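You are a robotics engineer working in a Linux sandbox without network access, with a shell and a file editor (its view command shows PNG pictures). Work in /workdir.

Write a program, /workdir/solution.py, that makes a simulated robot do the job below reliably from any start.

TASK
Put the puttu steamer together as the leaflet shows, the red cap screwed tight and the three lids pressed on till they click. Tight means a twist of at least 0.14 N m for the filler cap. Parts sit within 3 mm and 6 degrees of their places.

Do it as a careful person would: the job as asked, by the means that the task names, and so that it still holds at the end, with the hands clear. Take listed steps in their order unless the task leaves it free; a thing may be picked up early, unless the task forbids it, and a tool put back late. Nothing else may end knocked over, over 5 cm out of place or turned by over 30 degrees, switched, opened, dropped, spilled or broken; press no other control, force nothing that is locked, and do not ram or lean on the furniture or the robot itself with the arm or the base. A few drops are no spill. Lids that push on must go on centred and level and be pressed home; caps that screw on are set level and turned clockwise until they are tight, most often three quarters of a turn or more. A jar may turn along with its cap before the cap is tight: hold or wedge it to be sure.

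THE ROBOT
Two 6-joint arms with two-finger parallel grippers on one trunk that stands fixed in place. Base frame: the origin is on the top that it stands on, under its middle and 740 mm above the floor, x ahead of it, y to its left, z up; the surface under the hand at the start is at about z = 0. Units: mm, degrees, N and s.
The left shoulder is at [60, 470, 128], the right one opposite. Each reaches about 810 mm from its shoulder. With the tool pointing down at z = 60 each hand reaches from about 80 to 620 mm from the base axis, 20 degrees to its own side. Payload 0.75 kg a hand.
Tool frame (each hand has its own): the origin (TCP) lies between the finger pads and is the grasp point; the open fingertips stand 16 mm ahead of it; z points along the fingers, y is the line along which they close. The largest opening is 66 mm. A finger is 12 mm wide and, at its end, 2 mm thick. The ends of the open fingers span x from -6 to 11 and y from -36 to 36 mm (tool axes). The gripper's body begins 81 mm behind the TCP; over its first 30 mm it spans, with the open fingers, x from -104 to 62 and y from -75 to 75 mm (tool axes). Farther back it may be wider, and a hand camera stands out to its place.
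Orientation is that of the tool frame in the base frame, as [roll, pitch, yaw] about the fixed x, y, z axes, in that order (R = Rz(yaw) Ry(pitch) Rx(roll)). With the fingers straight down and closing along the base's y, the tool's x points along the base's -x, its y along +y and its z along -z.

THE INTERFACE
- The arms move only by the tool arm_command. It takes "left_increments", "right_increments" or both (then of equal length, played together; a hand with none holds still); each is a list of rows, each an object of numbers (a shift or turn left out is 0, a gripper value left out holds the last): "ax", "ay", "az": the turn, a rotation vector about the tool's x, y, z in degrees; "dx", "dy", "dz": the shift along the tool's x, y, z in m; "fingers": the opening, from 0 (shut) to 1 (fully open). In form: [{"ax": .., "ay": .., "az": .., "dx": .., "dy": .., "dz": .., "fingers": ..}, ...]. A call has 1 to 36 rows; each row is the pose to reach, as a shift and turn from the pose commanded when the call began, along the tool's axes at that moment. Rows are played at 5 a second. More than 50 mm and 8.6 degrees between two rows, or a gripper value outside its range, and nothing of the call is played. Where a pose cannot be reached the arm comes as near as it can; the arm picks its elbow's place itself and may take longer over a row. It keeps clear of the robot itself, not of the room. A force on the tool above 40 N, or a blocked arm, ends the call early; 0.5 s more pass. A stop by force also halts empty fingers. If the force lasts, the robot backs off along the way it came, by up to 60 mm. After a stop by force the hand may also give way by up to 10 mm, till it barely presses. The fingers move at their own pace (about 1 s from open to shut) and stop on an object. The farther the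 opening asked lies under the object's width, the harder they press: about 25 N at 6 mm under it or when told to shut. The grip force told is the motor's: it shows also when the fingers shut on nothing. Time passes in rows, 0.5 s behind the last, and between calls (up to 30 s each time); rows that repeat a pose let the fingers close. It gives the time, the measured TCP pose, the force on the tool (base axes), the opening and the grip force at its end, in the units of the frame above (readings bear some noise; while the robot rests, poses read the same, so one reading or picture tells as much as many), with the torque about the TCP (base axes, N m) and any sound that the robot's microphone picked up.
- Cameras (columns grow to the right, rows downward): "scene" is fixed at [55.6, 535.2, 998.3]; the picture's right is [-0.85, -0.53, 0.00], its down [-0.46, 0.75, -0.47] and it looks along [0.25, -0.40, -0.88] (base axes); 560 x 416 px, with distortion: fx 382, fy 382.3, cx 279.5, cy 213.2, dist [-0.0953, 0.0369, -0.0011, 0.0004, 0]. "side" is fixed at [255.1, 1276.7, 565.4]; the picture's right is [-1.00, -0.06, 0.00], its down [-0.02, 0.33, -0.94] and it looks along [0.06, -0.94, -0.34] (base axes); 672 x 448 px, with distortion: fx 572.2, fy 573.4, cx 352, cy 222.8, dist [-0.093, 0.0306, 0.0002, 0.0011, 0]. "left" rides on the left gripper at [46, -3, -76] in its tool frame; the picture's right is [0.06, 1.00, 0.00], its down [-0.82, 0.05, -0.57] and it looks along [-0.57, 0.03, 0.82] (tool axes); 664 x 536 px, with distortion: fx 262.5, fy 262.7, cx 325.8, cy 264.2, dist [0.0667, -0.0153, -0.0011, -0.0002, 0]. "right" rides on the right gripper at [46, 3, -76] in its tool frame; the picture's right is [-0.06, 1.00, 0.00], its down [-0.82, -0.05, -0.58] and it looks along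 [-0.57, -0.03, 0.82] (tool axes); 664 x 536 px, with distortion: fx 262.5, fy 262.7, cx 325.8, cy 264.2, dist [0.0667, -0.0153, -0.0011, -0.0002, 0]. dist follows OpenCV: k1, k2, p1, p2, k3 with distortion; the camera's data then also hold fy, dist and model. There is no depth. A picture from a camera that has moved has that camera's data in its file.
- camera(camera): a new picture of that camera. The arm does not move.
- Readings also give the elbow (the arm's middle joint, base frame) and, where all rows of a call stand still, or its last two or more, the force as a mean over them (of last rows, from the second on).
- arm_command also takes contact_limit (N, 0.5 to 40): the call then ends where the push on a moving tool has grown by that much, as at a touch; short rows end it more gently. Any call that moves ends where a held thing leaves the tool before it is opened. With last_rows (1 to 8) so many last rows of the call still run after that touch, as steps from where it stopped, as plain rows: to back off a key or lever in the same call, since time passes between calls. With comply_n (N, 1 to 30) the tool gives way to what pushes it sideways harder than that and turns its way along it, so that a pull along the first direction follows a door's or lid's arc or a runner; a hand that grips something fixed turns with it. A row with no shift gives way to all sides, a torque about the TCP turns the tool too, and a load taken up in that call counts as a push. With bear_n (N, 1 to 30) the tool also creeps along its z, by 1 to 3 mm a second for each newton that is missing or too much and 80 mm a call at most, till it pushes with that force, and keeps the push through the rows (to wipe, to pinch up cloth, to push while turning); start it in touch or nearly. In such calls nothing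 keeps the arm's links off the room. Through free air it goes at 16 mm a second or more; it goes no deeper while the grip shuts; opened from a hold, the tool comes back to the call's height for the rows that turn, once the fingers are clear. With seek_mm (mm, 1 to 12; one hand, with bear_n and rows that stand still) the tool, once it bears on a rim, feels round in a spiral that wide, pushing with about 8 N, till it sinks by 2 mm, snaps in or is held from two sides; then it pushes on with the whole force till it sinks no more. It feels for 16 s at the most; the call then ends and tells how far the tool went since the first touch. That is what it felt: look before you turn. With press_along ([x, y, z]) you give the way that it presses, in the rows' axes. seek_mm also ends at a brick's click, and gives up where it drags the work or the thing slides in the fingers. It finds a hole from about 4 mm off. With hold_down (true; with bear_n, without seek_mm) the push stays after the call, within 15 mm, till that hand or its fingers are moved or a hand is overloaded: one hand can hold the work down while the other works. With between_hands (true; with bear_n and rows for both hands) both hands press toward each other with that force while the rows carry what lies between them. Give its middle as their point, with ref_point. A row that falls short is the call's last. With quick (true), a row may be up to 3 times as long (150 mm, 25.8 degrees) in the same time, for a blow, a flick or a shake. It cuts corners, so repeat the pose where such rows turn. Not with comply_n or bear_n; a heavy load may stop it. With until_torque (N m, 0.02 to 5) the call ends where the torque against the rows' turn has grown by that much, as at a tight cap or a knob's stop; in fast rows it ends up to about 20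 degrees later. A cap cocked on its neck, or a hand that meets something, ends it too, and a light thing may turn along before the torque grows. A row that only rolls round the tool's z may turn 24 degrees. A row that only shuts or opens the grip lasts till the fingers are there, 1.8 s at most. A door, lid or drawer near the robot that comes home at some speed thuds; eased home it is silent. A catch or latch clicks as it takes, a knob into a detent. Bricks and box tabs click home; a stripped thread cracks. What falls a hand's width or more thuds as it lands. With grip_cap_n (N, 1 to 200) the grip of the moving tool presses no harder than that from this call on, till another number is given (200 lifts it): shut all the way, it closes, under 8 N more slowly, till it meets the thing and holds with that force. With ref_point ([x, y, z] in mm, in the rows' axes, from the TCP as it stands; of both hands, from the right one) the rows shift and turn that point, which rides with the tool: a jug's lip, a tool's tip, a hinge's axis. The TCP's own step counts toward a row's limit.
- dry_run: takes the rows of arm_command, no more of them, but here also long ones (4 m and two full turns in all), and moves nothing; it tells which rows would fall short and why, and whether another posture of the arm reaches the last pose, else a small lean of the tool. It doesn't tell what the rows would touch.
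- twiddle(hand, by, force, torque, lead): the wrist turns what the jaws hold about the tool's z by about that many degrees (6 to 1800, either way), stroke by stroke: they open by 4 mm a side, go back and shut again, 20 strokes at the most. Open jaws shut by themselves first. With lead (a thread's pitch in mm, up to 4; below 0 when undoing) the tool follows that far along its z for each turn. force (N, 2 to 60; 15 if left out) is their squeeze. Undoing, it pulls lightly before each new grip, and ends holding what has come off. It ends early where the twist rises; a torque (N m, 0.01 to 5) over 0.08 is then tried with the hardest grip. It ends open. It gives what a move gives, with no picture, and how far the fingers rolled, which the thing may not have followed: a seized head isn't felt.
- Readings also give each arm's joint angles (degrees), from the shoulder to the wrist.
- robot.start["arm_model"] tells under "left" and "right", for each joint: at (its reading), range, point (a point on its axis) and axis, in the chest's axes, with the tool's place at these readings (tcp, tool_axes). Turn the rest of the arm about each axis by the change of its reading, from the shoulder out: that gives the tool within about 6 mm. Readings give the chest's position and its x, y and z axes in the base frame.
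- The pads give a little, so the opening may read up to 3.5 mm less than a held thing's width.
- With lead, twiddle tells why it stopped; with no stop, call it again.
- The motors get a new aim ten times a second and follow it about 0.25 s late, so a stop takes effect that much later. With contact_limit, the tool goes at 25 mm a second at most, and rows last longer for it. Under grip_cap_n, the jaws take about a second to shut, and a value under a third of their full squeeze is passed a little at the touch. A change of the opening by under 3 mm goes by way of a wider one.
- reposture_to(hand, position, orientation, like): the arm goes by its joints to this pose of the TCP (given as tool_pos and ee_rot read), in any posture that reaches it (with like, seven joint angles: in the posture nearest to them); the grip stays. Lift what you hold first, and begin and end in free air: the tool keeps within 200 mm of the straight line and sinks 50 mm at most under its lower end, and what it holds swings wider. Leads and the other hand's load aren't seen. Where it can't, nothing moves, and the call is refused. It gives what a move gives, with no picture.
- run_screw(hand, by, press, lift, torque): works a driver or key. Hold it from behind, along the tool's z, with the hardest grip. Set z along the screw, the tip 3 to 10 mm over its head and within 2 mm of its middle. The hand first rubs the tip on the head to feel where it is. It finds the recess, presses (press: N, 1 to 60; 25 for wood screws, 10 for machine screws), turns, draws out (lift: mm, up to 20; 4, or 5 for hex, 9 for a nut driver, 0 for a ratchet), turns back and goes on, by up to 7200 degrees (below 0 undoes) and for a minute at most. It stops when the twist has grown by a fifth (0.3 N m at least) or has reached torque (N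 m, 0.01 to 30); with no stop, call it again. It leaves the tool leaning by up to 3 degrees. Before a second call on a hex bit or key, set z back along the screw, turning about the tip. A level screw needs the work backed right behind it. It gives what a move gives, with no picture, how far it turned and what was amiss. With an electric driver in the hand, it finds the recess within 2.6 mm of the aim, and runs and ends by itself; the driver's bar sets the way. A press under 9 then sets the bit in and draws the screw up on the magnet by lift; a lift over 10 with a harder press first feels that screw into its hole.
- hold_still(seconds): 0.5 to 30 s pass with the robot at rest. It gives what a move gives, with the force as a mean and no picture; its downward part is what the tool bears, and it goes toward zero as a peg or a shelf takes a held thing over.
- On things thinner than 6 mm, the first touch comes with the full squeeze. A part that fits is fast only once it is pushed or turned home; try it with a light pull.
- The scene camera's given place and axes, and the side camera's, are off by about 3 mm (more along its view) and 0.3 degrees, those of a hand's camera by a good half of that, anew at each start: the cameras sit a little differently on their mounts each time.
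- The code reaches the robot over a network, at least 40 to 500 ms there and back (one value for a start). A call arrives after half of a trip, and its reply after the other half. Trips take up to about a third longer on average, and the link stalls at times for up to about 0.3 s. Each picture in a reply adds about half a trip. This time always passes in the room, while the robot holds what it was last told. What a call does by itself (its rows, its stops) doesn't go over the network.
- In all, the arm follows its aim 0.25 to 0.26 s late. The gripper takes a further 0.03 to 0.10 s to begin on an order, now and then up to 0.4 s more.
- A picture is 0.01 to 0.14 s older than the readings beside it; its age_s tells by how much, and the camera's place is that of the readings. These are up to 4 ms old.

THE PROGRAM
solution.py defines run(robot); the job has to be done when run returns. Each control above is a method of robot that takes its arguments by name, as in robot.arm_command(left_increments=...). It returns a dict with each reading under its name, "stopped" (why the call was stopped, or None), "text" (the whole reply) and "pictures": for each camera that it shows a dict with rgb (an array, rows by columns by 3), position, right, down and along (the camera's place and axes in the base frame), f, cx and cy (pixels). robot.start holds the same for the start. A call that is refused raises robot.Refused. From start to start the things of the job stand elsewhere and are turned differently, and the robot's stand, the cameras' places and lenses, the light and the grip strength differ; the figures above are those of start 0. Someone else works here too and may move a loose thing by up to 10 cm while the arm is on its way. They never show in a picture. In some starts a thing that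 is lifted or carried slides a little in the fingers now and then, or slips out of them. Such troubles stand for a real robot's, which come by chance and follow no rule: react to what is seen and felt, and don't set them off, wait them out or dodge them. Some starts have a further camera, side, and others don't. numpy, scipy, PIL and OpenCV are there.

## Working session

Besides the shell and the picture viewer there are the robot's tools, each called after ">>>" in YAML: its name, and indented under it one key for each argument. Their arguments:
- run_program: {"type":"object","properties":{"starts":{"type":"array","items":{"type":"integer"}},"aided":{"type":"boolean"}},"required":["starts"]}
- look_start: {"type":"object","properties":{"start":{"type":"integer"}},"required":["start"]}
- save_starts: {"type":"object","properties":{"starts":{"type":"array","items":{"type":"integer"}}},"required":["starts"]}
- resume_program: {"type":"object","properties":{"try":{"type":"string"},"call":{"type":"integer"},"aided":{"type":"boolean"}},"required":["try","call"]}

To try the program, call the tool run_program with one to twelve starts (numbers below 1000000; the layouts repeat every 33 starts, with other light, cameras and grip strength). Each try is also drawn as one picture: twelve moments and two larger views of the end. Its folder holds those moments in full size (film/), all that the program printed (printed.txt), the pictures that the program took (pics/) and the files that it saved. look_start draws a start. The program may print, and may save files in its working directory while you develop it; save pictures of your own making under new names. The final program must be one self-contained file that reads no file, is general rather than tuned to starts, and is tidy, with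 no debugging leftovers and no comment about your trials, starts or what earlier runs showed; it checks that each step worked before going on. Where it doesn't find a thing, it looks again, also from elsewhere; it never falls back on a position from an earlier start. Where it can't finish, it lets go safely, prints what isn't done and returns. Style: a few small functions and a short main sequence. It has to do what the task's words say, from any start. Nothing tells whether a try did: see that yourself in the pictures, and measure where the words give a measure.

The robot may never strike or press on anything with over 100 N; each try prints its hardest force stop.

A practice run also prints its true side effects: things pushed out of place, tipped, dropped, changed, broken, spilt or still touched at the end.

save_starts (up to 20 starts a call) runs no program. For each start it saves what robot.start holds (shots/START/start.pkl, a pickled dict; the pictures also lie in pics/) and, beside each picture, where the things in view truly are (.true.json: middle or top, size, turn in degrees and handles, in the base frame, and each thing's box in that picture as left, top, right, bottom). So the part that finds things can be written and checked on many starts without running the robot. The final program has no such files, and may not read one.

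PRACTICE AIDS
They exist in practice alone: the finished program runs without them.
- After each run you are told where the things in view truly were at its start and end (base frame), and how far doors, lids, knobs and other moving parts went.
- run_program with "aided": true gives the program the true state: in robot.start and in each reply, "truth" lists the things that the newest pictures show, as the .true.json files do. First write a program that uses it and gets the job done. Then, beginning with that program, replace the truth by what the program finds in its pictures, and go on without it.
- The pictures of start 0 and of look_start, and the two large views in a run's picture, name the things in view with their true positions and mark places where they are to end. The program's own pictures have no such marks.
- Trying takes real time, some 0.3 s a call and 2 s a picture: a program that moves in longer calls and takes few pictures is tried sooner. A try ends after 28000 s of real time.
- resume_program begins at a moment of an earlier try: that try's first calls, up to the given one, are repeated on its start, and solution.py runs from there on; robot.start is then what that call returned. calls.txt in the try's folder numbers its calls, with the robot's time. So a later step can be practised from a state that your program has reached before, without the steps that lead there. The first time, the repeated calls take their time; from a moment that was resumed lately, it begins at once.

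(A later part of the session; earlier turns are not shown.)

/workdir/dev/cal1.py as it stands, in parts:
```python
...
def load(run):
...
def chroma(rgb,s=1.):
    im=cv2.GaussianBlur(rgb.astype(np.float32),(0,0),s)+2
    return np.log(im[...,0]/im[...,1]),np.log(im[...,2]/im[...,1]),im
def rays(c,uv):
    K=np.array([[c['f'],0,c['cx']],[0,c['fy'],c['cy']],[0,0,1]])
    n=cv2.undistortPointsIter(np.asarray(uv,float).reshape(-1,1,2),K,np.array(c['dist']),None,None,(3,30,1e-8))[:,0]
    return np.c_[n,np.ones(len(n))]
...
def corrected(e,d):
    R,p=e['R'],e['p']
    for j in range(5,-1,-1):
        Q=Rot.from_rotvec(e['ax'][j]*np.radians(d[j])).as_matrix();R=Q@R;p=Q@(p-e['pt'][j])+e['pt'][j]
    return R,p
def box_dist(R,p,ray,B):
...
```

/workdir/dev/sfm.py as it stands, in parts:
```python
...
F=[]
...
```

View /workdir/view/a.png

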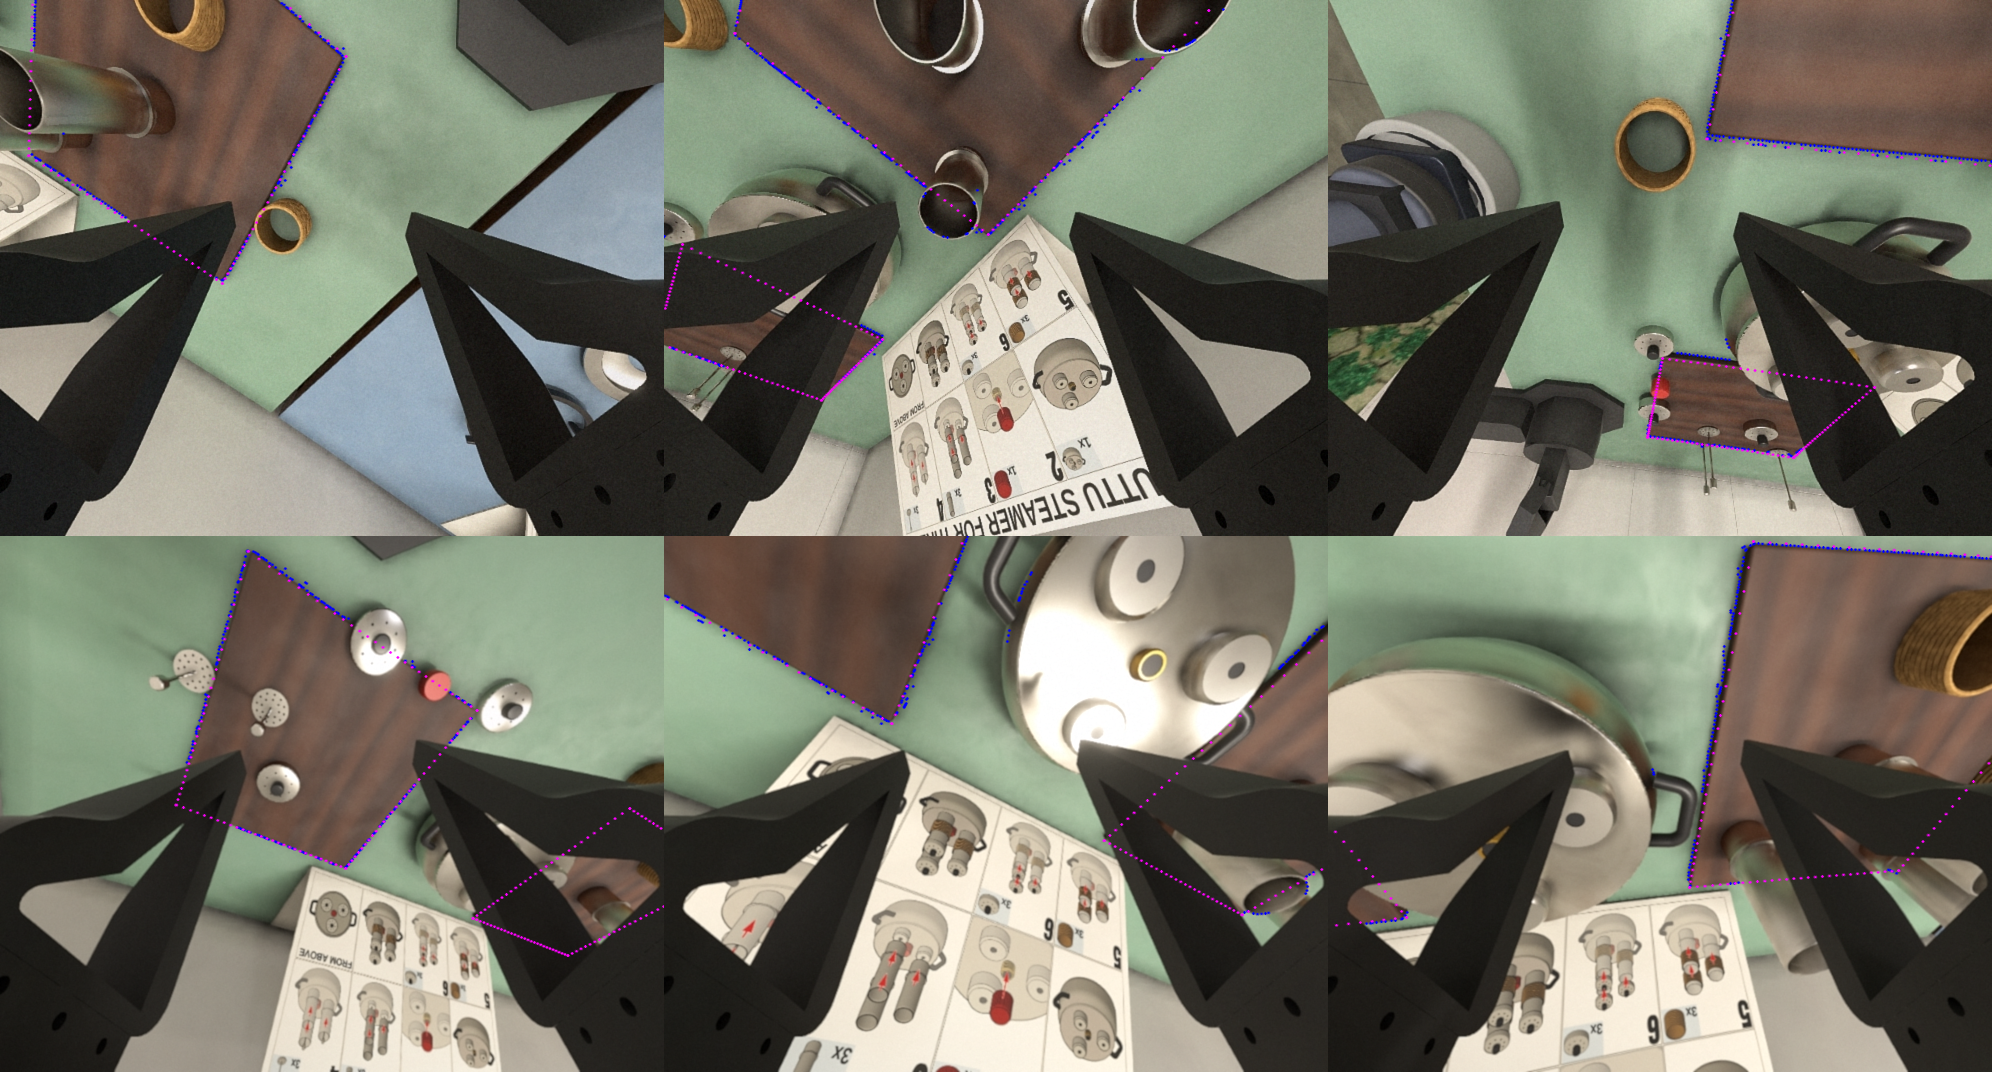

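```bash
cd /workdir; (python3 dev/sfm.py 005_start19 > /dev/null &  python3 dev/sfm.py 005_start8 >/dev/null; wait); cat > dev/cal2.py <<'E'
import sys;sys.path.insert(0,'dev')
from cal1 import *
import scipy.sparse as sp
def board_points2(e):
    rgb=e['pic']['rgb']
    a,b,im=chroma(rgb)
    sel=(a<-.06)&(b<-.05)&(im[...,1]>50)
    a0,b0=np.median(a[sel]),np.median(b[sel]);a-=a0;b-=b0
    green=(np.hypot(a,b)<.09)&(im[...,1]>45)
    brown=(a>.24)&(a<.62)&(b>-.12)&(b<.15)&(im[...,0]>25)
    k=np.ones((5,5),np.uint8)
    green=cv2.morphologyEx(green.astype(np.uint8),cv2.MORPH_OPEN,k);brown=cv2.morphologyEx(brown.astype(np.uint8),cv2.MORPH_OPEN,k)
    near=cv2.dilate(green,np.ones((11,11)))&cv2.dilate(brown,np.ones((11,11)))
    g=cv2.GaussianBlur(im[...,1]-im[...,0]*np.exp(-a0-.17),(0,0),.8)
    gx,gy=cv2.Sobel(g,cv2.CV_32F,1,0)/8,cv2.Sobel(g,cv2.CV_32F,0,1)/8;m=np.hypot(gx,gy)
    v,u=np.nonzero(near&(m>2.5));nx,ny=gx[v,u]/m[v,u],gy[v,u]/m[v,u]
    S=lambda I,t: ni.map_coordinates(I,[v+t*ny,u+t*nx],order=1,mode='nearest')
    m0,m1,m2=S(m,-1),m[v,u],S(m,1)
    ok=(m1>m0)&(m1>=m2)&(S(green*1.,7)>.5)&(S(brown*1.,-7)>.5)&(m1>S(m,2))&(m1>S(m,-2))&(m1>S(m,3))&(m1>S(m,-3))
    t=.5*(m0-m2)/np.where(ok,m0-2*m1+m2,1)
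    return np.c_[u+t*nx,v+t*ny][ok]
def epi(Ri,pi,Rj,pj,a,b):
    a=a@Ri.T;b=b@Rj.T;t=pj-pi;t=t/np.linalg.norm(t)
    na=np.cross(t,a);nb=np.cross(t,b)
    return (na*b).sum(1)/np.sqrt((na**2).sum(1)+(nb**2).sum(1))*262
if __name__=='__main__':
  run=sys.argv[1]
  P,T,M=load(run);F,Ms,mask=pickle.load(open(f'dev/sfm_{run}.pkl','rb'))
  X0=np.array(pickle.load(open(f'dev/x0_{run}.pkl','rb')))
  B0=np.array([(t['centre'][0],t['centre'][1],t['yaw']) for t in T if t['name'] in('tube board','sieve board')])
  for e in P: e['uv']=board_points2(e)[::4];e['ray']=rays(e['pic'],e['uv']) if len(e['uv']) else np.zeros((0,3))
  H=lambda n:np.c_[n,np.ones(len(n))]
  Ms=[(i,j,H(F[i][0][a]),H(F[j][0][b])) for i,j,a,b in Ms]
  C=[corrected(e,x) for e,x in zip(P,X0)]
  Ms=[m for m in Ms if np.median(np.abs(epi(*C[m[0]],*C[m[1]],m[2],m[3])))<5 and np.linalg.norm(C[m[0]][1]-C[m[1]][1])>20]
  print(len(Ms))
  N=len(P);x=np.r_[X0.ravel(),B0.ravel()]
  for it,sc in enumerate([4,3,2,1,1,.7,.7,.7]):
    X=x[:6*N].reshape(N,6);B=x[6*N:].reshape(-1,3)
    C=[[corrected(e,d)]+[corrected(e,d+np.eye(6)[k]*1e-3) for k in range(6)] for e,d in zip(P,X)]
    A=np.zeros((len(x),len(x)));g=np.zeros(len(x));st=[[],[]]
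    def add(r,J,idx,w0):
        w=w0/(1+(r/sc)**2);A[np.ix_(idx,idx)]+=J.T@(J*w[:,None]);g[idx]+=J.T@(w*r)
    for i,e in enumerate(P):
        r=box_dist(*C[i][0],e['ray'],B);st[0].append(r)
        J=[(box_dist(*C[i][k+1],e['ray'],B)-r)/1e-3 for k in range(6)]+[(box_dist(*C[i][0],e['ray'],B+np.eye(6)[k].reshape(2,3)*1e-3)-r)/1e-3 for k in range(6)]
        add(r,np.array(J).T,np.r_[6*i:6*i+6,6*N:6*N+6],.5)
    for i,j,a,b in Ms:
        r=epi(*C[i][0],*C[j][0],a,b);st[1].append(r)
        J=[(epi(*C[i][k+1],*C[j][0],a,b)-r)/1e-3 for k in range(6)]+[(epi(*C[i][0],*C[j][k+1],a,b)-r)/1e-3 for k in range(6)]
        add(r,np.array(J).T,np.r_[6*i:6*i+6,6*j:6*j+6],1)
    w=np.r_[np.full(6*N,1.),[100,100,30]*2];A+=np.diag(w);g+=w*(x-np.r_[X0.ravel(),B0.ravel()])
    x-=np.linalg.solve(A,g)
  print([np.median(np.abs(np.concatenate(s))) for s in st],x[6*N:]-B0.ravel())
  X=x[:6*N].reshape(N,6);S=np.sqrt(np.diag(np.linalg.inv(A))[:6*N]).reshape(N,6)
  pickle.dump((X,S,x[6*N:]),open(f'dev/x1_{run}.pkl','wb'))
  for e,d,s in zip(P,X,S):
    if len(sys.argv)>2: print(e['hand'][0],np.delete(e['q'],2),d,s.max().round(2))
E
python3 dev/cal2.py 005_start1 v; python3 dev/cal2.py 005_start19;python3 dev/cal2.py 005_start8
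```

```text
645
[np.float64(0.16474526348334614), np.float64(0.1803291665903929)] [ 0.11  0.55  0.11 -0.03 -0.56 -0.4 ]
l [ -2.3 -37.1 122.   13.7 108.2  34.9] [-1.51 -1.91 -0.51  1.83  0.9   1.06] 0.76
l [ -1.7 -25.9 116.4  13.   91.7  26.2] [-2.02 -0.99 -0.09  2.14  0.14  0.28] 0.57
l [  3.5   2.2  82.8   5.7 109.5   5.6] [-1.51 -0.89  0.32  2.02 -0.57  0.48] 0.51
l [  2.5   6.8  81.8   6.7  93.2 -37.4] [-1.56 -0.64  0.18  2.2  -0.73  0.5 ] 0.28
l [ 62.6 -15.4 103.3  -9.2 113.5   3.4] [ 0.25 -0.86  0.05  2.3  -0.54  2.28] 0.27
l [ 46.8 -15.1 101.4 -12.   95.8  26.9] [-0.28 -0.85 -0.07  1.99 -0.3   1.55] 0.2
l [ 28.2   0.9  87.8  -0.1  92.5 -26.9] [-0.94 -0.76  0.27  2.17 -0.91  1.04] 0.17
l [ 23.7  14.9  64.4   0.  102.2  20.3] [-0.61 -1.02  0.71  1.87 -0.97  1.44] 0.53
l [ 72.6  -9.  107.9  -7.3  77.5  35.9] [ 0.35 -0.72  0.13  1.81 -0.68  2.4 ] 0.11
l [ 50.4  13.   66.7   7.1 115.   29.3] [-0.39 -0.95  0.65  2.12 -1.13  1.62] 0.15
l [ 40.6  28.8  49.3   6.5 117.3  41.2] [-0.61 -1.31  1.55  2.15 -1.54  1.32] 0.31
l [ 37.8  36.1  29.4  -0.2 116.2 -15.6] [-0.78 -1.35  1.81  2.18 -1.74  1.26] 0.41
l [ 69.5  20.7  66.3   0.   94.  -14.5] [-0.23 -0.61  0.54  1.86 -1.43  1.68] 0.28
l [61.4 20.8 56.5  4.2 94.1 61.4] [-0.   -1.02  1.22  1.63 -1.62  1.85] 0.14
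l [ 55.3  44.8  14.5   2.3 118.4  49.5] [-0.28 -1.37  1.55  1.94 -1.6   1.77] 0.77
l [60.3 28.8 52.6  1.4 97.5  0.8] [-0.49 -0.98  1.2   1.97 -1.7   1.36] 0.16
l [ 66.9  47.3  13.3  -0.1 121.3  30.2] [-0.28 -0.7   0.69  1.97 -1.24  1.75] 0.79
l [ 66.9  47.3  13.7   0.  121.2  29.7] [-0.25 -0.69  0.67  1.9  -1.35  1.72] 0.8
l [ 66.4  47.9  14.    0.4 120.1  30. ] [-0.23 -1.03  0.72  1.92 -1.66  1.83] 0.79
l [ 63.6  34.6  52.1  14.3 106.9  17.6] [-0.23 -1.13  1.56  1.8  -2.    1.51] 0.33
l [ 70.2  23.5  56.9  -2.7  98.  -40.3] [-0.16 -0.51  0.44  1.79 -1.42  1.7 ] 0.36
l [ 71.1  14.7  82.2   2.7  83.4 -19.4] [-0.04 -0.44  0.24  1.74 -1.32  1.93] 0.21
l [58.2 22.5 72.  -3.7 98.3 -3. ] [-0.25 -0.86  0.96  1.94 -1.59  1.84] 0.2
l [58.3  5.5 89.7  0.3 86.3 18.3] [-0.24 -0.83  0.51  1.94 -1.13  1.75] 0.12
l [ 39.4  46.9  14.4   0.5 119.4 -35.4] [-0.75 -0.94  0.22  2.28 -1.56  1.45] 0.78
l [ 35.5  -3.3 105.6   9.7  74.3  12.9] [-0.69 -1.07  0.64  2.11 -0.97  1.31] 0.19
l [ 25.3  40.   39.9   0.3 101.9   0.4] [-0.81 -1.17  1.59  2.1  -1.45  1.3 ] 0.61
l [ 23.6   8.2  93.2  -6.3  87.5 -47.6] [-0.97 -1.14  1.04  2.17 -1.47  1.12] 0.25
l [ 13.6  51.   16.   -0.5 117.4  -5.4] [-0.98 -2.11 -0.49  2.14 -1.92  1.18] 0.81
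l [ -4.6  14.   81.7   7.8  91.2 -65.1] [-1.65 -0.49  0.2   2.2  -0.9   0.38] 0.26
r [ -0.8 -42.1 128.2  11.9 100.4   8.6] [-0.38  0.48 -0.9   0.62  2.4   2.42] 0.3
r [ 10.1 -25.1 108.1  -0.1  98.1 -24.9] [-1.    1.1  -1.61  0.59  2.85  1.61] 0.16
r [  7.4  -6.6  94.7   0.   93.3 -38.6] [-0.73  1.23 -2.04  0.5   3.12  1.84] 0.19
r [ 9.9  9.5 77.5 -8.3 98.2 48. ] [-0.51  0.43 -1.22  0.84  2.32  1.96] 0.58
r [ 55.2 -19.3 109.4  -0.9 103.8  -5.7] [-1.1   0.13 -0.82  0.41  2.66  1.58] 0.16
r [ 32.8 -12.5 109.6   7.1  88.  -36.9] [-1.28  0.49 -1.05  0.49  2.74  1.31] 0.17
r [31.8  1.3 95.  -6.7 85.6 -8.4] [-1.05  0.75 -1.67  0.82  3.01  1.43] 0.17
r [ 23.9  15.2  62.4   0.  103.8  20.1] [-0.41  0.67 -1.59  0.55  2.79  2.33] 0.24
r [68.  -5.7 93.4  0.  93.7  8. ] [-0.77 -0.4   0.25  0.54  1.82  1.87] 0.15
r [54.1  2.7 89.4  0.1 89.2 31.7] [-0.96  0.26 -1.02  0.93  2.63  1.69] 0.13
r [ 43.5  16.2  73.2  -0.1  91.9 -31.3] [-0.96  0.33 -0.87  0.55  2.35  1.57] 0.23
r [ 37.7  31.1  47.1   0.2 104.5   0.5] [-0.69  0.47 -1.25  0.66  2.5   1.95] 0.28
r [69.6 21.4 69.6  0.1 90.4 28.3] [-0.96 -0.79  1.03  0.65  1.24  1.33] 0.22
r [59.  23.8 60.8  9.8 93.6 -2.9] [-1.17 -0.27 -0.61  0.87  3.06  1.4 ] 0.22
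r [ 53.7  43.9  31.   -0.1 106.5  40.5] [-0.62 -0.49  0.6   0.63  1.35  1.89] 0.35
r [ 57.6  35.5  43.2   0.1 103.4 -11.5] [-1.22 -0.11 -0.57  0.87  2.64  1.22] 0.35
r [ 62.9  48.6  14.2  -2.9 121.5  -6. ] [-1.26 -0.19 -0.27  0.97  2.46  1.25] 0.81
r [57.1 38.2 44.1  1.8 88.9 21.3] [-1.06 -0.37  0.07  1.26  2.06  1.19] 0.28
r [ 52.9  51.9  16.2   5.5 103.6  20.4] [-1.11 -0.44  0.87  1.29  2.22  1.29] 0.75
r [ 56.5  35.8  47.9   4.8  88.6 -26.7] [-1.25  0.3  -1.31  1.1   3.23  1.25] 0.25
r [56.5 35.3 48.6  5.1 88.3 29.7] [-1.1  -0.48  0.32  1.27  1.89  1.08] 0.28
r [61.1 28.2 67.5  4.4 76.  51.9] [-1.06 -0.49  0.23  1.25  1.95  0.97] 0.16
r [ 47.2  18.4  80.4   6.7  74.  -26.3] [-1.19  0.35 -0.98  0.91  2.74  1.15] 0.26
r [47.2 14.3 86.  15.3 78.7 41.9] [-0.59  0.1  -0.7   0.79  2.43  2.11] 0.13
r [ 31.1  27.9  74.5  -1.   69.6 -46. ] [-0.62  0.4  -1.07  0.33  2.33  2.08] 0.32
r [ 39.9  -6.  113.3  -3.   60.5  22.8] [-1.2   0.38 -1.17  1.36  2.82  0.98] 0.24
r [ 10.1  43.6  52.5  15.6 102.  -17.7] [ 0.76  3.27 -1.53  2.31 -0.11  2.17] 0.52
r [ 10.8  -6.4 116.8  11.6  67.8 -42.5] [-2.03  1.13 -2.61  0.48  5.14  1.2 ] 0.18
r [-1.5 32.3 61.7  3.5 92.1 31.4] [-0.39  0.11 -1.04  0.89  2.29  2.12] 0.6
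r [ -5.3   0.1 117.7   2.1  62.4   1.8] [-0.51  0.07 -0.73  0.77  2.48  1.8 ] 0.79
746
[np.float64(0.17857622468074147), np.float64(0.1746674180350768)] [ 0.12  0.64 -0.33 -0.   -0.65  0.  ]
772
[np.float64(0.1688024756844567), np.float64(0.16400100718221575)] [ 0.01  0.65 -0.05  0.03 -0.62 -0.36]
```

```bash
cd /workdir; sed -i 's|  pickle.dump((X,S,x\[6\*N:\]),open|  pickle.dump((X,S,x[6*N:],A-np.diag(w),x+np.linalg.lstsq(A-np.diag(w)+1e-6*np.eye(len(x)),w*(x-np.r_[X0.ravel(),B0.ravel()]),rcond=None)[0]),open|' dev/cal2.py; (python3 dev/cal2.py 005_start1; python3 dev/cal2.py 005_start19) & python3 dev/cal2.py 005_start8; wait; cat > dev/cal3.py <<'E'
import sys;sys.path.insert(0,'dev')
from cal1 import *
for run in sys.argv[1:]:
  P,T,M=load(run);X,S,B,A,xs=pickle.load(open(f'dev/x1_{run}.pkl','rb'))
  for e,d,s in zip(P,X,S):
    R,p=corrected(e,d);Q=R@e['R'].T;tp=Q@(e['tp']-e['p'])+p
    w=Rot.from_matrix(Q).as_rotvec(degrees=True)
    if s.max()<.36: print(e['hand'][0],np.delete(e['q'],2).round(0),'dp',(tp-e['tp']).round(1),'w',w.round(1),' tool dp',((tp-e['tp'])@e['tR']).round(1),'w',(w@e['tR']).round(1))
E
python3 dev/cal3.py 005_start1
```

```text
645
[np.float64(0.16474526348334614), np.float64(0.1803291665903929)] [ 0.11  0.55  0.11 -0.03 -0.56 -0.4 ]
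772
[np.float64(0.1688024756844567), np.float64(0.16400100718221575)] [ 0.01  0.65 -0.05  0.03 -0.62 -0.36]
746
[np.float64(0.17857622468074147), np.float64(0.1746674180350768)] [ 0.12  0.64 -0.33 -0.   -0.65  0.  ]
l [  2.   7.  82.   7.  93. -37.] dp [1.6 2.9 4.4] w [-2.2 -1.   2.1]  tool dp [ 0.5  2.8 -4.7] w [ 0.9 -2.4 -1.9]
l [ 63. -15. 103.  -9. 114.   3.] dp [-7.3 -3.5  1.2] w [-2.1  0.6  1.7]  tool dp [ 1.7 -7.7 -2.2] w [ 2.2 -1.2 -1.2]
l [ 47. -15. 101. -12.  96.  27.] dp [-4.5 -3.2  3. ] w [-2.4  0.4  1.6]  tool dp [ 3.  -3.7 -4. ] w [ 2.3 -0.1 -1.8]
l [ 28.   1.  88.  -0.  92. -27.] dp [ 0.  -1.9  3.4] w [-2.6 -0.2  1.9]  tool dp [-1.5 -1.1 -3.4] w [ 1.3 -2.2 -1.9]
l [ 73.  -9. 108.  -7.  78.  36.] dp [-7.5 -3.4  2.8] w [-2.   1.4  2.2]  tool dp [ 3.4 -7.1 -3.8] w [ 2.2  0.  -2.5]
l [ 50.  13.  67.   7. 115.  29.] dp [-3.4 -2.7  3.4] w [-2.   0.5  1.7]  tool dp [ 2.9 -3.8 -2.7] w [ 2.5 -0.3 -1.1]
l [ 41.  29.  49.   6. 117.  41.] dp [-2.  -1.3  2.9] w [-2.1  0.3  1.6]  tool dp [ 2.7 -1.1 -2.4] w [ 2.5  0.4 -1. ]
l [ 70.  21.  66.   0.  94. -14.] dp [-3.4 -3.9  2.2] w [-2.   1.2  1.8]  tool dp [-3.5 -3.8 -2.2] w [ 1.4 -1.9 -1.8]
l [61. 21. 56.  4. 94. 61.] dp [-4.8 -3.   3.1] w [-2.   1.1  1.6]  tool dp [ 4.7 -3.5 -2.6] w [ 2.   0.8 -1.8]
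l [60. 29. 53.  1. 98.  1.] dp [-1.6 -2.5  2.6] w [-2.2  1.   1.6]  tool dp [-1.4 -2.7 -2.5] w [ 2.  -1.4 -1.6]
l [ 64.  35.  52.  14. 107.  18.] dp [-3.3 -3.2  2.5] w [-1.7  0.8  2.1]  tool dp [ 0.4 -5.  -1.6] w [ 2.2 -1.  -1.3]
l [ 70.  24.  57.  -3.  98. -40.] dp [-3.6 -4.4  1.9] w [-2.1  1.2  1.5]  tool dp [-5.3 -1.8 -2.1] w [ 0.4 -2.3 -1.6]
l [ 71.  15.  82.   3.  83. -19.] dp [-4.2 -5.   2.5] w [-1.9  1.2  2.3]  tool dp [-5.1 -4.3 -2.2] w [ 1.2 -2.  -2.2]
l [58. 22. 72. -4. 98. -3.] dp [-3.5 -3.5  0.6] w [-2.2  0.5  2.1]  tool dp [-1.2 -4.7 -1.1] w [ 1.9 -1.5 -1.8]
l [58.  6. 90.  0. 86. 18.] dp [-3.8 -3.5  3. ] w [-2.2  0.9  2.2]  tool dp [ 0.8 -5.2 -3. ] w [ 2.3 -0.7 -2.1]
l [ 36.  -3. 106.  10.  74.  13.] dp [-1.2 -2.3  4.6] w [-2.4  0.3  2.6]  tool dp [ 0.2 -3.3 -4.1] w [ 2.3 -1.  -2.5]
l [ 24.   8.  93.  -6.  88. -48.] dp [-1.2 -1.   1. ] w [-2.5 -0.7  2.4]  tool dp [-0.4 -1.5 -1.1] w [ 0.5 -2.7 -2.2]
l [ -5.  14.  82.   8.  91. -65.] dp [2.5 4.4 3.4] w [-2.  -1.3  2.4]  tool dp [ 2.3  3.7 -4.2] w [-0.3 -2.8 -1.9]
r [ -1. -42. 128.  12. 100.   9.] dp [-4.6  1.   4.8] w [ 0.3  2.4 -2.2]  tool dp [ 5.3  1.2 -4. ] w [-0.3  2.   2.6]
r [ 10. -25. 108.  -0.  98. -25.] dp [-2.4 -2.2  4.4] w [ 0.1  2.4 -2.5]  tool dp [ 3.3 -0.4 -4.3] w [-1.5  1.9  2.5]
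r [  7.  -7.  95.   0.  93. -39.] dp [-1.3 -2.5  4. ] w [ 0.1  2.3 -2.5]  tool dp [ 2.8 -0.8 -4. ] w [-1.8  1.5  2.5]
r [ 55. -19. 109.  -1. 104.  -6.] dp [-1.4 -6.4  5.5] w [-1.6  1.1 -2.7]  tool dp [ 7.4 -1.8 -3.8] w [-0.9  1.9  2.5]
r [ 33. -12. 110.   7.  88. -37.] dp [-1.1 -5.8  4. ] w [-0.9  2.2 -2.3]  tool dp [ 5.8 -0.4 -4.1] w [-1.7  1.3  2.5]
r [32.  1. 95. -7. 86. -8.] dp [-0.9 -4.9  4. ] w [-0.4  2.  -2.9]  tool dp [ 4.1 -3.6 -3.4] w [-1.1  2.1  2.6]
r [ 24.  15.  62.   0. 104.  20.] dp [-3.5 -2.9  3.4] w [-0.4  1.9 -2.6]  tool dp [ 3.8 -2.6 -3.3] w [0.2 1.9 2.6]
r [68. -6. 93.  0. 94.  8.] dp [-0.8 -8.3  1.2] w [-1.4  1.1 -2.6]  tool dp [ 7.6 -3.5 -1. ] w [-0.3  1.7  2.6]
r [54.  3. 89.  0. 89. 32.] dp [-0.7 -5.7  3.9] w [-1.   1.8 -2.7]  tool dp [ 2.9 -5.1 -3.8] w [0.2 2.1 2.6]
r [ 44.  16.  73.  -0.  92. -31.] dp [ 0.2 -7.1  2.2] w [-0.9  1.7 -2.5]  tool dp [ 6.9 -2.  -2.1] w [-1.4  1.3  2.5]
r [ 38.  31.  47.   0. 104.   0.] dp [-1.7 -6.   2.6] w [-0.6  1.7 -2.5]  tool dp [ 5.1 -3.7 -2.4] w [-0.6  1.7  2.5]
r [70. 21. 70.  0. 90. 28.] dp [  1.9 -10.1   1.2] w [-1.2  1.1 -2.3]  tool dp [ 5.3 -8.9 -1. ] w [0.1 1.6 2.3]
r [59. 24. 61. 10. 94. -3.] dp [  1.4 -10.9   5.8] w [-1.6  2.  -1.9]  tool dp [ 8.8 -5.2 -7.2] w [-0.9  2.   2.3]
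r [ 54.  44.  31.  -0. 106.  40.] dp [-0.9 -7.4  1.7] w [-0.9  1.3 -2.3]  tool dp [ 2.5 -7.  -1.6] w [0.5 1.5 2.3]
r [ 58.  36.  43.   0. 103. -12.] dp [  2.3 -10.9   4.3] w [-1.2  1.7 -2.2]  tool dp [ 9.5 -6.  -4. ] w [-1.3  1.7  2.2]
r [57. 38. 44.  2. 89. 21.] dp [ 0.8 -9.5  2.4] w [-0.7  2.2 -2. ]  tool dp [ 4.5 -7.9 -3.7] w [-0.4  2.   2.2]
r [ 56.  36.  48.   5.  89. -27.] dp [  2.8 -10.2   3.5] w [-1.2  2.3 -2.1]  tool dp [ 9.1 -3.9 -5.1] w [-1.8  1.5  2.4]
r [56. 35. 49.  5. 88. 30.] dp [ 0.8 -9.6  2.4] w [-0.7  2.2 -1.8]  tool dp [ 3.4 -8.4 -4. ] w [-0.2  2.   2.2]
r [61. 28. 68.  4. 76. 52.] dp [ 0.9 -9.   2.6] w [-0.9  2.1 -2. ]  tool dp [ 0.3 -8.5 -4. ] w [0.6 1.8 2.3]
r [ 47.  18.  80.   7.  74. -26.] dp [ 1.5 -7.8  2. ] w [-0.9  2.3 -2.1]  tool dp [ 6.5 -3.7 -3.3] w [-1.5  1.4  2.5]
r [47. 14. 86. 15. 79. 42.] dp [-2.2 -4.4  3.6] w [-1.1  2.2 -2.1]  tool dp [ 3.  -3.6 -3.9] w [0.6 1.8 2.7]
r [ 31.  28.  74.  -1.  70. -46.] dp [-0.6 -5.6  1.3] w [-0.3  1.7 -2.8]  tool dp [ 5.5 -0.8 -1.7] w [-1.3  1.   2.8]
r [ 40.  -6. 113.  -3.  60.  23.] dp [-0.8 -5.1  2.2] w [-0.1  2.5 -2.7]  tool dp [ 1.9 -4.5 -2.9] w [-0.1  2.3  2.8]
r [ 11.  -6. 117.  12.  68. -42.] dp [-1.3 -8.6  7.2] w [ 0.2  3.9 -2.4]  tool dp [ 6.2 -3.7 -8.7] w [-2.6  2.1  3.1]
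```

```bash
cd /workdir; cat > dev/cal4.py <<'E'
import sys;sys.path.insert(0,'dev')
from cal1 import *
def build(run):
  P,T,M=load(run);X,S,B,A,xs=pickle.load(open(f'dev/x1_{run}.pkl','rb'))
  L=pickle.load(open(f'runs/{run}/log.pkl','rb'))
  prev=[L[i-2]['r'][e['hand']+'_joint angles'] if L[i-2]['kind']!='pic' else L[i-3]['r'][e['hand']+'_joint angles'] for i,e in enumerate(L) if e['kind']=='pic']
  cols=[]
  for e,qp in zip(P,prev):
    h=e['hand'];ax,pt=e['ax'],e['pt'];q=np.delete(e['q'],2)
    J=np.array([np.r_[np.cross(a,e['p']-p)*np.pi/180,a] for a,p in zip(ax,pt)]).T
    Ji=np.linalg.inv(J);c={}
    c['off']=np.eye(6)
    c['camt']=Ji@np.r_[e['tR'],np.zeros((3,3))];c['camr']=Ji@np.r_[np.zeros((3,3)),e['tR']]
    c['baset']=Ji@np.r_[np.eye(3),np.zeros((3,3))]
    c['baser']=Ji@np.array([np.r_[np.cross(a,e['p']-pt[0])*np.pi/180,a] for a in np.eye(3)[:2]]).T
    u=lambda v:v/np.linalg.norm(v)
    c['links']=Ji@np.array([np.r_[u(pt[2]-pt[1]),0,0,0],np.r_[u(pt[4]-pt[2]),0,0,0]]).T
    ms=[(0.8,(pt[1]+pt[2]*2)/3,1),(.35,(pt[2]+pt[3])/2,2),(.4,(pt[3]+pt[4])/2,3),(.1,pt[4]*.5+pt[5]*.5,4),(.7,pt[5]*.7+e['tp']*.3+e['tR'][:,0]*10,5)]
    tau=np.array([sum(ax[j]@np.cross(x-pt[j],[0,0,-9.81*m])/1000 for m,x,k in ms if k>=j) for j in range(6)])
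    c['sag']=np.diag(tau)[:,1:5]
    c['gsign']=np.diag(np.tanh(tau/.03))[:,1:5]
    c['back']=np.diag(np.tanh((q-np.delete(qp,2))/1.))
    c['scale']=np.diag(np.radians(q-q*0))
    c['sin']=np.diag(np.sin(np.radians(q)));c['cos']=np.diag(np.cos(np.radians(q)))
    Jt=np.array([np.r_[np.cross(a,e['tp']-p)/1000,a] for a,p in zip(ax,pt)])
    c['ft']=np.diag(Jt@np.r_[e['r'][h+'_ft_force'],e['r'][h+'_ft_torque']])
    cols.append(c)
  return P,cols,A,xs
prior=dict(off=3,camt=5,camr=.5,baset=5,baser=.5,links=3,sag=2,gsign=.5,back=.5,scale=2,sin=2,cos=2,ft=1)
def fit(D,names,show=False):
  P,cols,A,xs=D;N=len(P);n=sum(cols[0][k].shape[1] for k in names)
  G=np.zeros((len(xs),2*n+6));G[-6:,-6:]=np.eye(6)
  for i,(e,c) in enumerate(zip(P,cols)):
    o=n*(e['hand']=='right');G[6*i:6*i+6,o:o+n]=np.hstack([c[k] for k in names])
  w=np.r_[np.concatenate([[prior[k]**-2.]*cols[0][k].shape[1] for k in names]*2),np.zeros(6)]
  wb=np.r_[np.zeros(6*N),[4,4,4]*2];AA=A+np.diag(wb)
  W=np.linalg.inv(np.linalg.inv(AA+1e-4*np.eye(len(xs)))*4+np.diag(np.r_[np.full(6*N,.03**2),np.zeros(6)]))
  th=np.linalg.solve(G.T@W@G+np.diag(w),G.T@W@xs);r=xs-G@th
  print(names,round(r@W@r))
  if show:
    for o in(0,n):
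      for k in names: m=cols[0][k].shape[1];print('  ',k,th[o:o+m],end='');o+=m
      print()
if __name__=='__main__':
 for run in('005_start1','005_start19','005_start8'):
  D=build(run);print(run)
  fit(D,['off']);b=['off','camt','camr'];fit(D,b,True)
  for k in('baset','baser','links','sag','gsign','back','scale','ft'): fit(D,b+[k])
  fit(D,b+['sag','back','gsign'],True)
  fit(D,b+['sag','back','gsign','scale','baset','baser'],True)
E
python3 dev/cal4.py
```

```text
005_start1
['off'] 4400
['off', 'camt', 'camr'] 3606
   off [-0.4  -0.7   1.19  2.09 -1.99  1.37]   camt [ 2.84  2.05 -3.13]   camr [-0.11 -0.3   0.12]
   off [-0.62  0.31 -0.71  0.54  2.06  2.2 ]   camt [ 1.21  0.2  -2.46]   camr [-0.08  0.38  0.12]
['off', 'camt', 'camr', 'baset'] 2656
['off', 'camt', 'camr', 'baser'] 3566
['off', 'camt', 'camr', 'links'] 3520
['off', 'camt', 'camr', 'sag'] 3405
['off', 'camt', 'camr', 'gsign'] 3587
['off', 'camt', 'camr', 'back'] 3465
['off', 'camt', 'camr', 'scale'] 2885
['off', 'camt', 'camr', 'ft'] 3405
['off', 'camt', 'camr', 'sag', 'back', 'gsign'] 3174
   off [-0.34 -0.66 -0.1   2.09 -1.89  1.38]   camt [ 3.54  2.01 -3.28]   camr [-0.12 -0.34  0.1 ]   sag [ 0.03  0.28 -0.76 -2.15]   back [ 0.09 -0.09 -0.08  0.06 -0.16  0.05]   gsign [-0.02 -0.    0.16  0.24]
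   off [-0.63  0.7   0.55  0.54  2.28  2.19]   camt [ 1.64 -0.02 -2.28]   camr [-0.12  0.31  0.1 ]   sag [-0.04 -0.42 -0.3   0.7 ]   back [-0.03  0.02  0.03 -0.    0.04 -0.03]   gsign [0.02 0.02 0.01 0.05]
['off', 'camt', 'camr', 'sag', 'back', 'gsign', 'scale', 'baset', 'baser'] 2087
   off [-1.93 -2.87  1.77  2.23 -2.72  1.01]   camt [-0.24  1.6   1.06]   camr [-0.22 -0.14 -0.02]   sag [ 0.51 -0.21 -3.73 -0.3 ]   back [-0.04  0.   -0.03  0.01 -0.09  0.12]   gsign [-0.08  0.05  0.04  0.01]   scale [ 0.65 -2.21  0.33 -3.63  0.31  0.  ]   baset [-12.27   1.86   6.49]   baser [-0.28 -0.34]
   off [ 0.45  1.48 -1.48  0.53  1.41  2.38]   camt [ 2.09 -0.47 -1.94]   camr [-0.17  0.34  0.05]   sag [-0.25  0.06  0.72  0.55]   back [-0.01 -0.04 -0.05  0.04  0.05 -0.01]   gsign [ 0.04 -0.04  0.04  0.07]   scale [-0.07  1.62  0.43  1.03  0.42 -0.08]   baset [ 3.33 -1.01  1.7 ]   baser [0.03 0.15]
005_start19
['off'] 1444
['off', 'camt', 'camr'] 1024
   off [ 0.9   0.49 -0.21 -1.68 -0.86  1.32]   camt [ 2.45  1.55 -3.83]   camr [-0.07 -0.12  0.07]
   off [-1.05  0.42 -0.53  1.75  1.86  1.41]   camt [-0.97  1.37 -0.09]   camr [-0.13  0.05  0.02]
['off', 'camt', 'camr', 'baset'] 673
['off', 'camt', 'camr', 'baser'] 816
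['off', 'camt', 'camr', 'links'] 911
['off', 'camt', 'camr', 'sag'] 945
['off', 'camt', 'camr', 'gsign'] 1011
['off', 'camt', 'camr', 'back'] 969
['off', 'camt', 'camr', 'scale'] 704
['off', 'camt', 'camr', 'ft'] 1005
['off', 'camt', 'camr', 'sag', 'back', 'gsign'] 865
   off [ 0.9   0.38 -0.1  -1.68 -1.01  1.28]   camt [ 2.87  1.26 -4.79]   camr [-0.13 -0.17  0.02]   sag [ 0.03 -0.01 -0.22 -1.39]   back [ 0.03 -0.1  -0.06  0.04 -0.08  0.04]   gsign [ 0.01 -0.    0.03  0.15]
   off [-1.06  0.37 -0.57  1.74  1.77  1.43]   camt [-1.04  1.42 -0.51]   camr [-0.11  0.04  0.01]   sag [ 0.01  0.04 -0.32 -0.5 ]   back [ 0.    0.    0.02  0.02 -0.01 -0.02]   gsign [ 0.01 -0.02  0.01  0.02]
['off', 'camt', 'camr', 'sag', 'back', 'gsign', 'scale', 'baset', 'baser'] 472
   off [ 0.16  0.39 -0.24 -1.67 -1.84  1.38]   camt [ 1.27  1.73 -0.76]   camr [0.1  0.01 0.04]   sag [ 0.05 -0.13 -0.16  0.29]   back [-0.01 -0.05 -0.07  0.02 -0.01  0.01]   gsign [ 0.01 -0.01  0.03  0.02]   scale [ 0.26  0.23  0.51 -0.15  0.44  0.05]   baset [-7.02 -0.01  5.58]   baser [ 0.15 -0.44]
   off [-0.66  0.53 -1.05  1.81  1.39  1.49]   camt [-0.72  1.31  1.94]   camr [-0.11  0.05 -0.  ]   sag [-0.05  0.07 -0.07  0.  ]   back [ 0.   -0.02 -0.03  0.01  0.02 -0.02]   gsign [ 0.01 -0.03  0.01  0.04]   scale [0.11 0.55 0.35 0.06 0.22 0.03]   baset [ 2.26 -1.64  2.96]   baser [-0.02 -0.08]
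005_start8
['off'] 1643
['off', 'camt', 'camr'] 1140
   off [-0.3  -0.35  0.29  0.73 -0.71  0.2 ]   camt [ 0.35  1.36 -2.53]   camr [ 0.18 -0.31 -0.08]
   off [-1.39 -0.43  0.06  3.43 -0.06 -1.43]   camt [-0.23 -2.53 -1.49]   camr [-0.07 -0.02 -0.03]
['off', 'camt', 'camr', 'baset'] 794
['off', 'camt', 'camr', 'baser'] 1111
['off', 'camt', 'camr', 'links'] 1123
['off', 'camt', 'camr', 'sag'] 1121
['off', 'camt', 'camr', 'gsign'] 1134
['off', 'camt', 'camr', 'back'] 1105
['off', 'camt', 'camr', 'scale'] 822
['off', 'camt', 'camr', 'ft'] 1068
['off', 'camt', 'camr', 'sag', 'back', 'gsign'] 1060
   off [-0.29 -0.34 -0.01  0.74 -0.58  0.27]   camt [ 0.86  1.35 -2.05]   camr [ 0.17 -0.31 -0.02]   sag [ 0.01  0.04  0.05 -0.71]   back [ 0.04  0.02  0.03  0.03 -0.04  0.04]   gsign [-0.01 -0.    0.06  0.13]
   off [-1.38 -0.37 -0.23  3.41 -0.03 -1.44]   camt [-0.2  -2.36 -1.33]   camr [-0.08 -0.03 -0.06]   sag [-0.    0.07 -0.38  0.49]   back [-0.    0.04  0.06 -0.    0.03  0.03]   gsign [-0.01 -0.01  0.03 -0.05]
['off', 'camt', 'camr', 'sag', 'back', 'gsign', 'scale', 'baset', 'baser'] 478
   off [-0.34 -0.99 -0.68  0.8  -1.45  0.32]   camt [-1.16  0.16 -1.41]   camr [ 0.05 -0.22  0.08]   sag [ 0.08  0.26 -1.33 -0.02]   back [-0.02  0.02  0.02 -0.01  0.01  0.03]   gsign [-0.03 -0.02  0.01  0.02]   scale [ 0.37 -0.02  0.29 -1.13  0.4   0.04]   baset [-2.73  9.15  2.71]   baser [-0.11  0.16]
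   off [-1.65 -0.31 -1.98  3.42  1.19 -1.29]   camt [-1.23 -1.34 -3.59]   camr [ 0.11  0.12 -0.09]   sag [-0.08  0.36 -1.   -1.26]   back [-0.01 -0.01 -0.01  0.01  0.05  0.03]   gsign [-0.01 -0.05  0.06 -0.02]   scale [ 0.24  1.01  0.32 -0.23 -0.56 -0.03]   baset [-6.45  3.86 -4.62]   baser [0.28 0.23]
```

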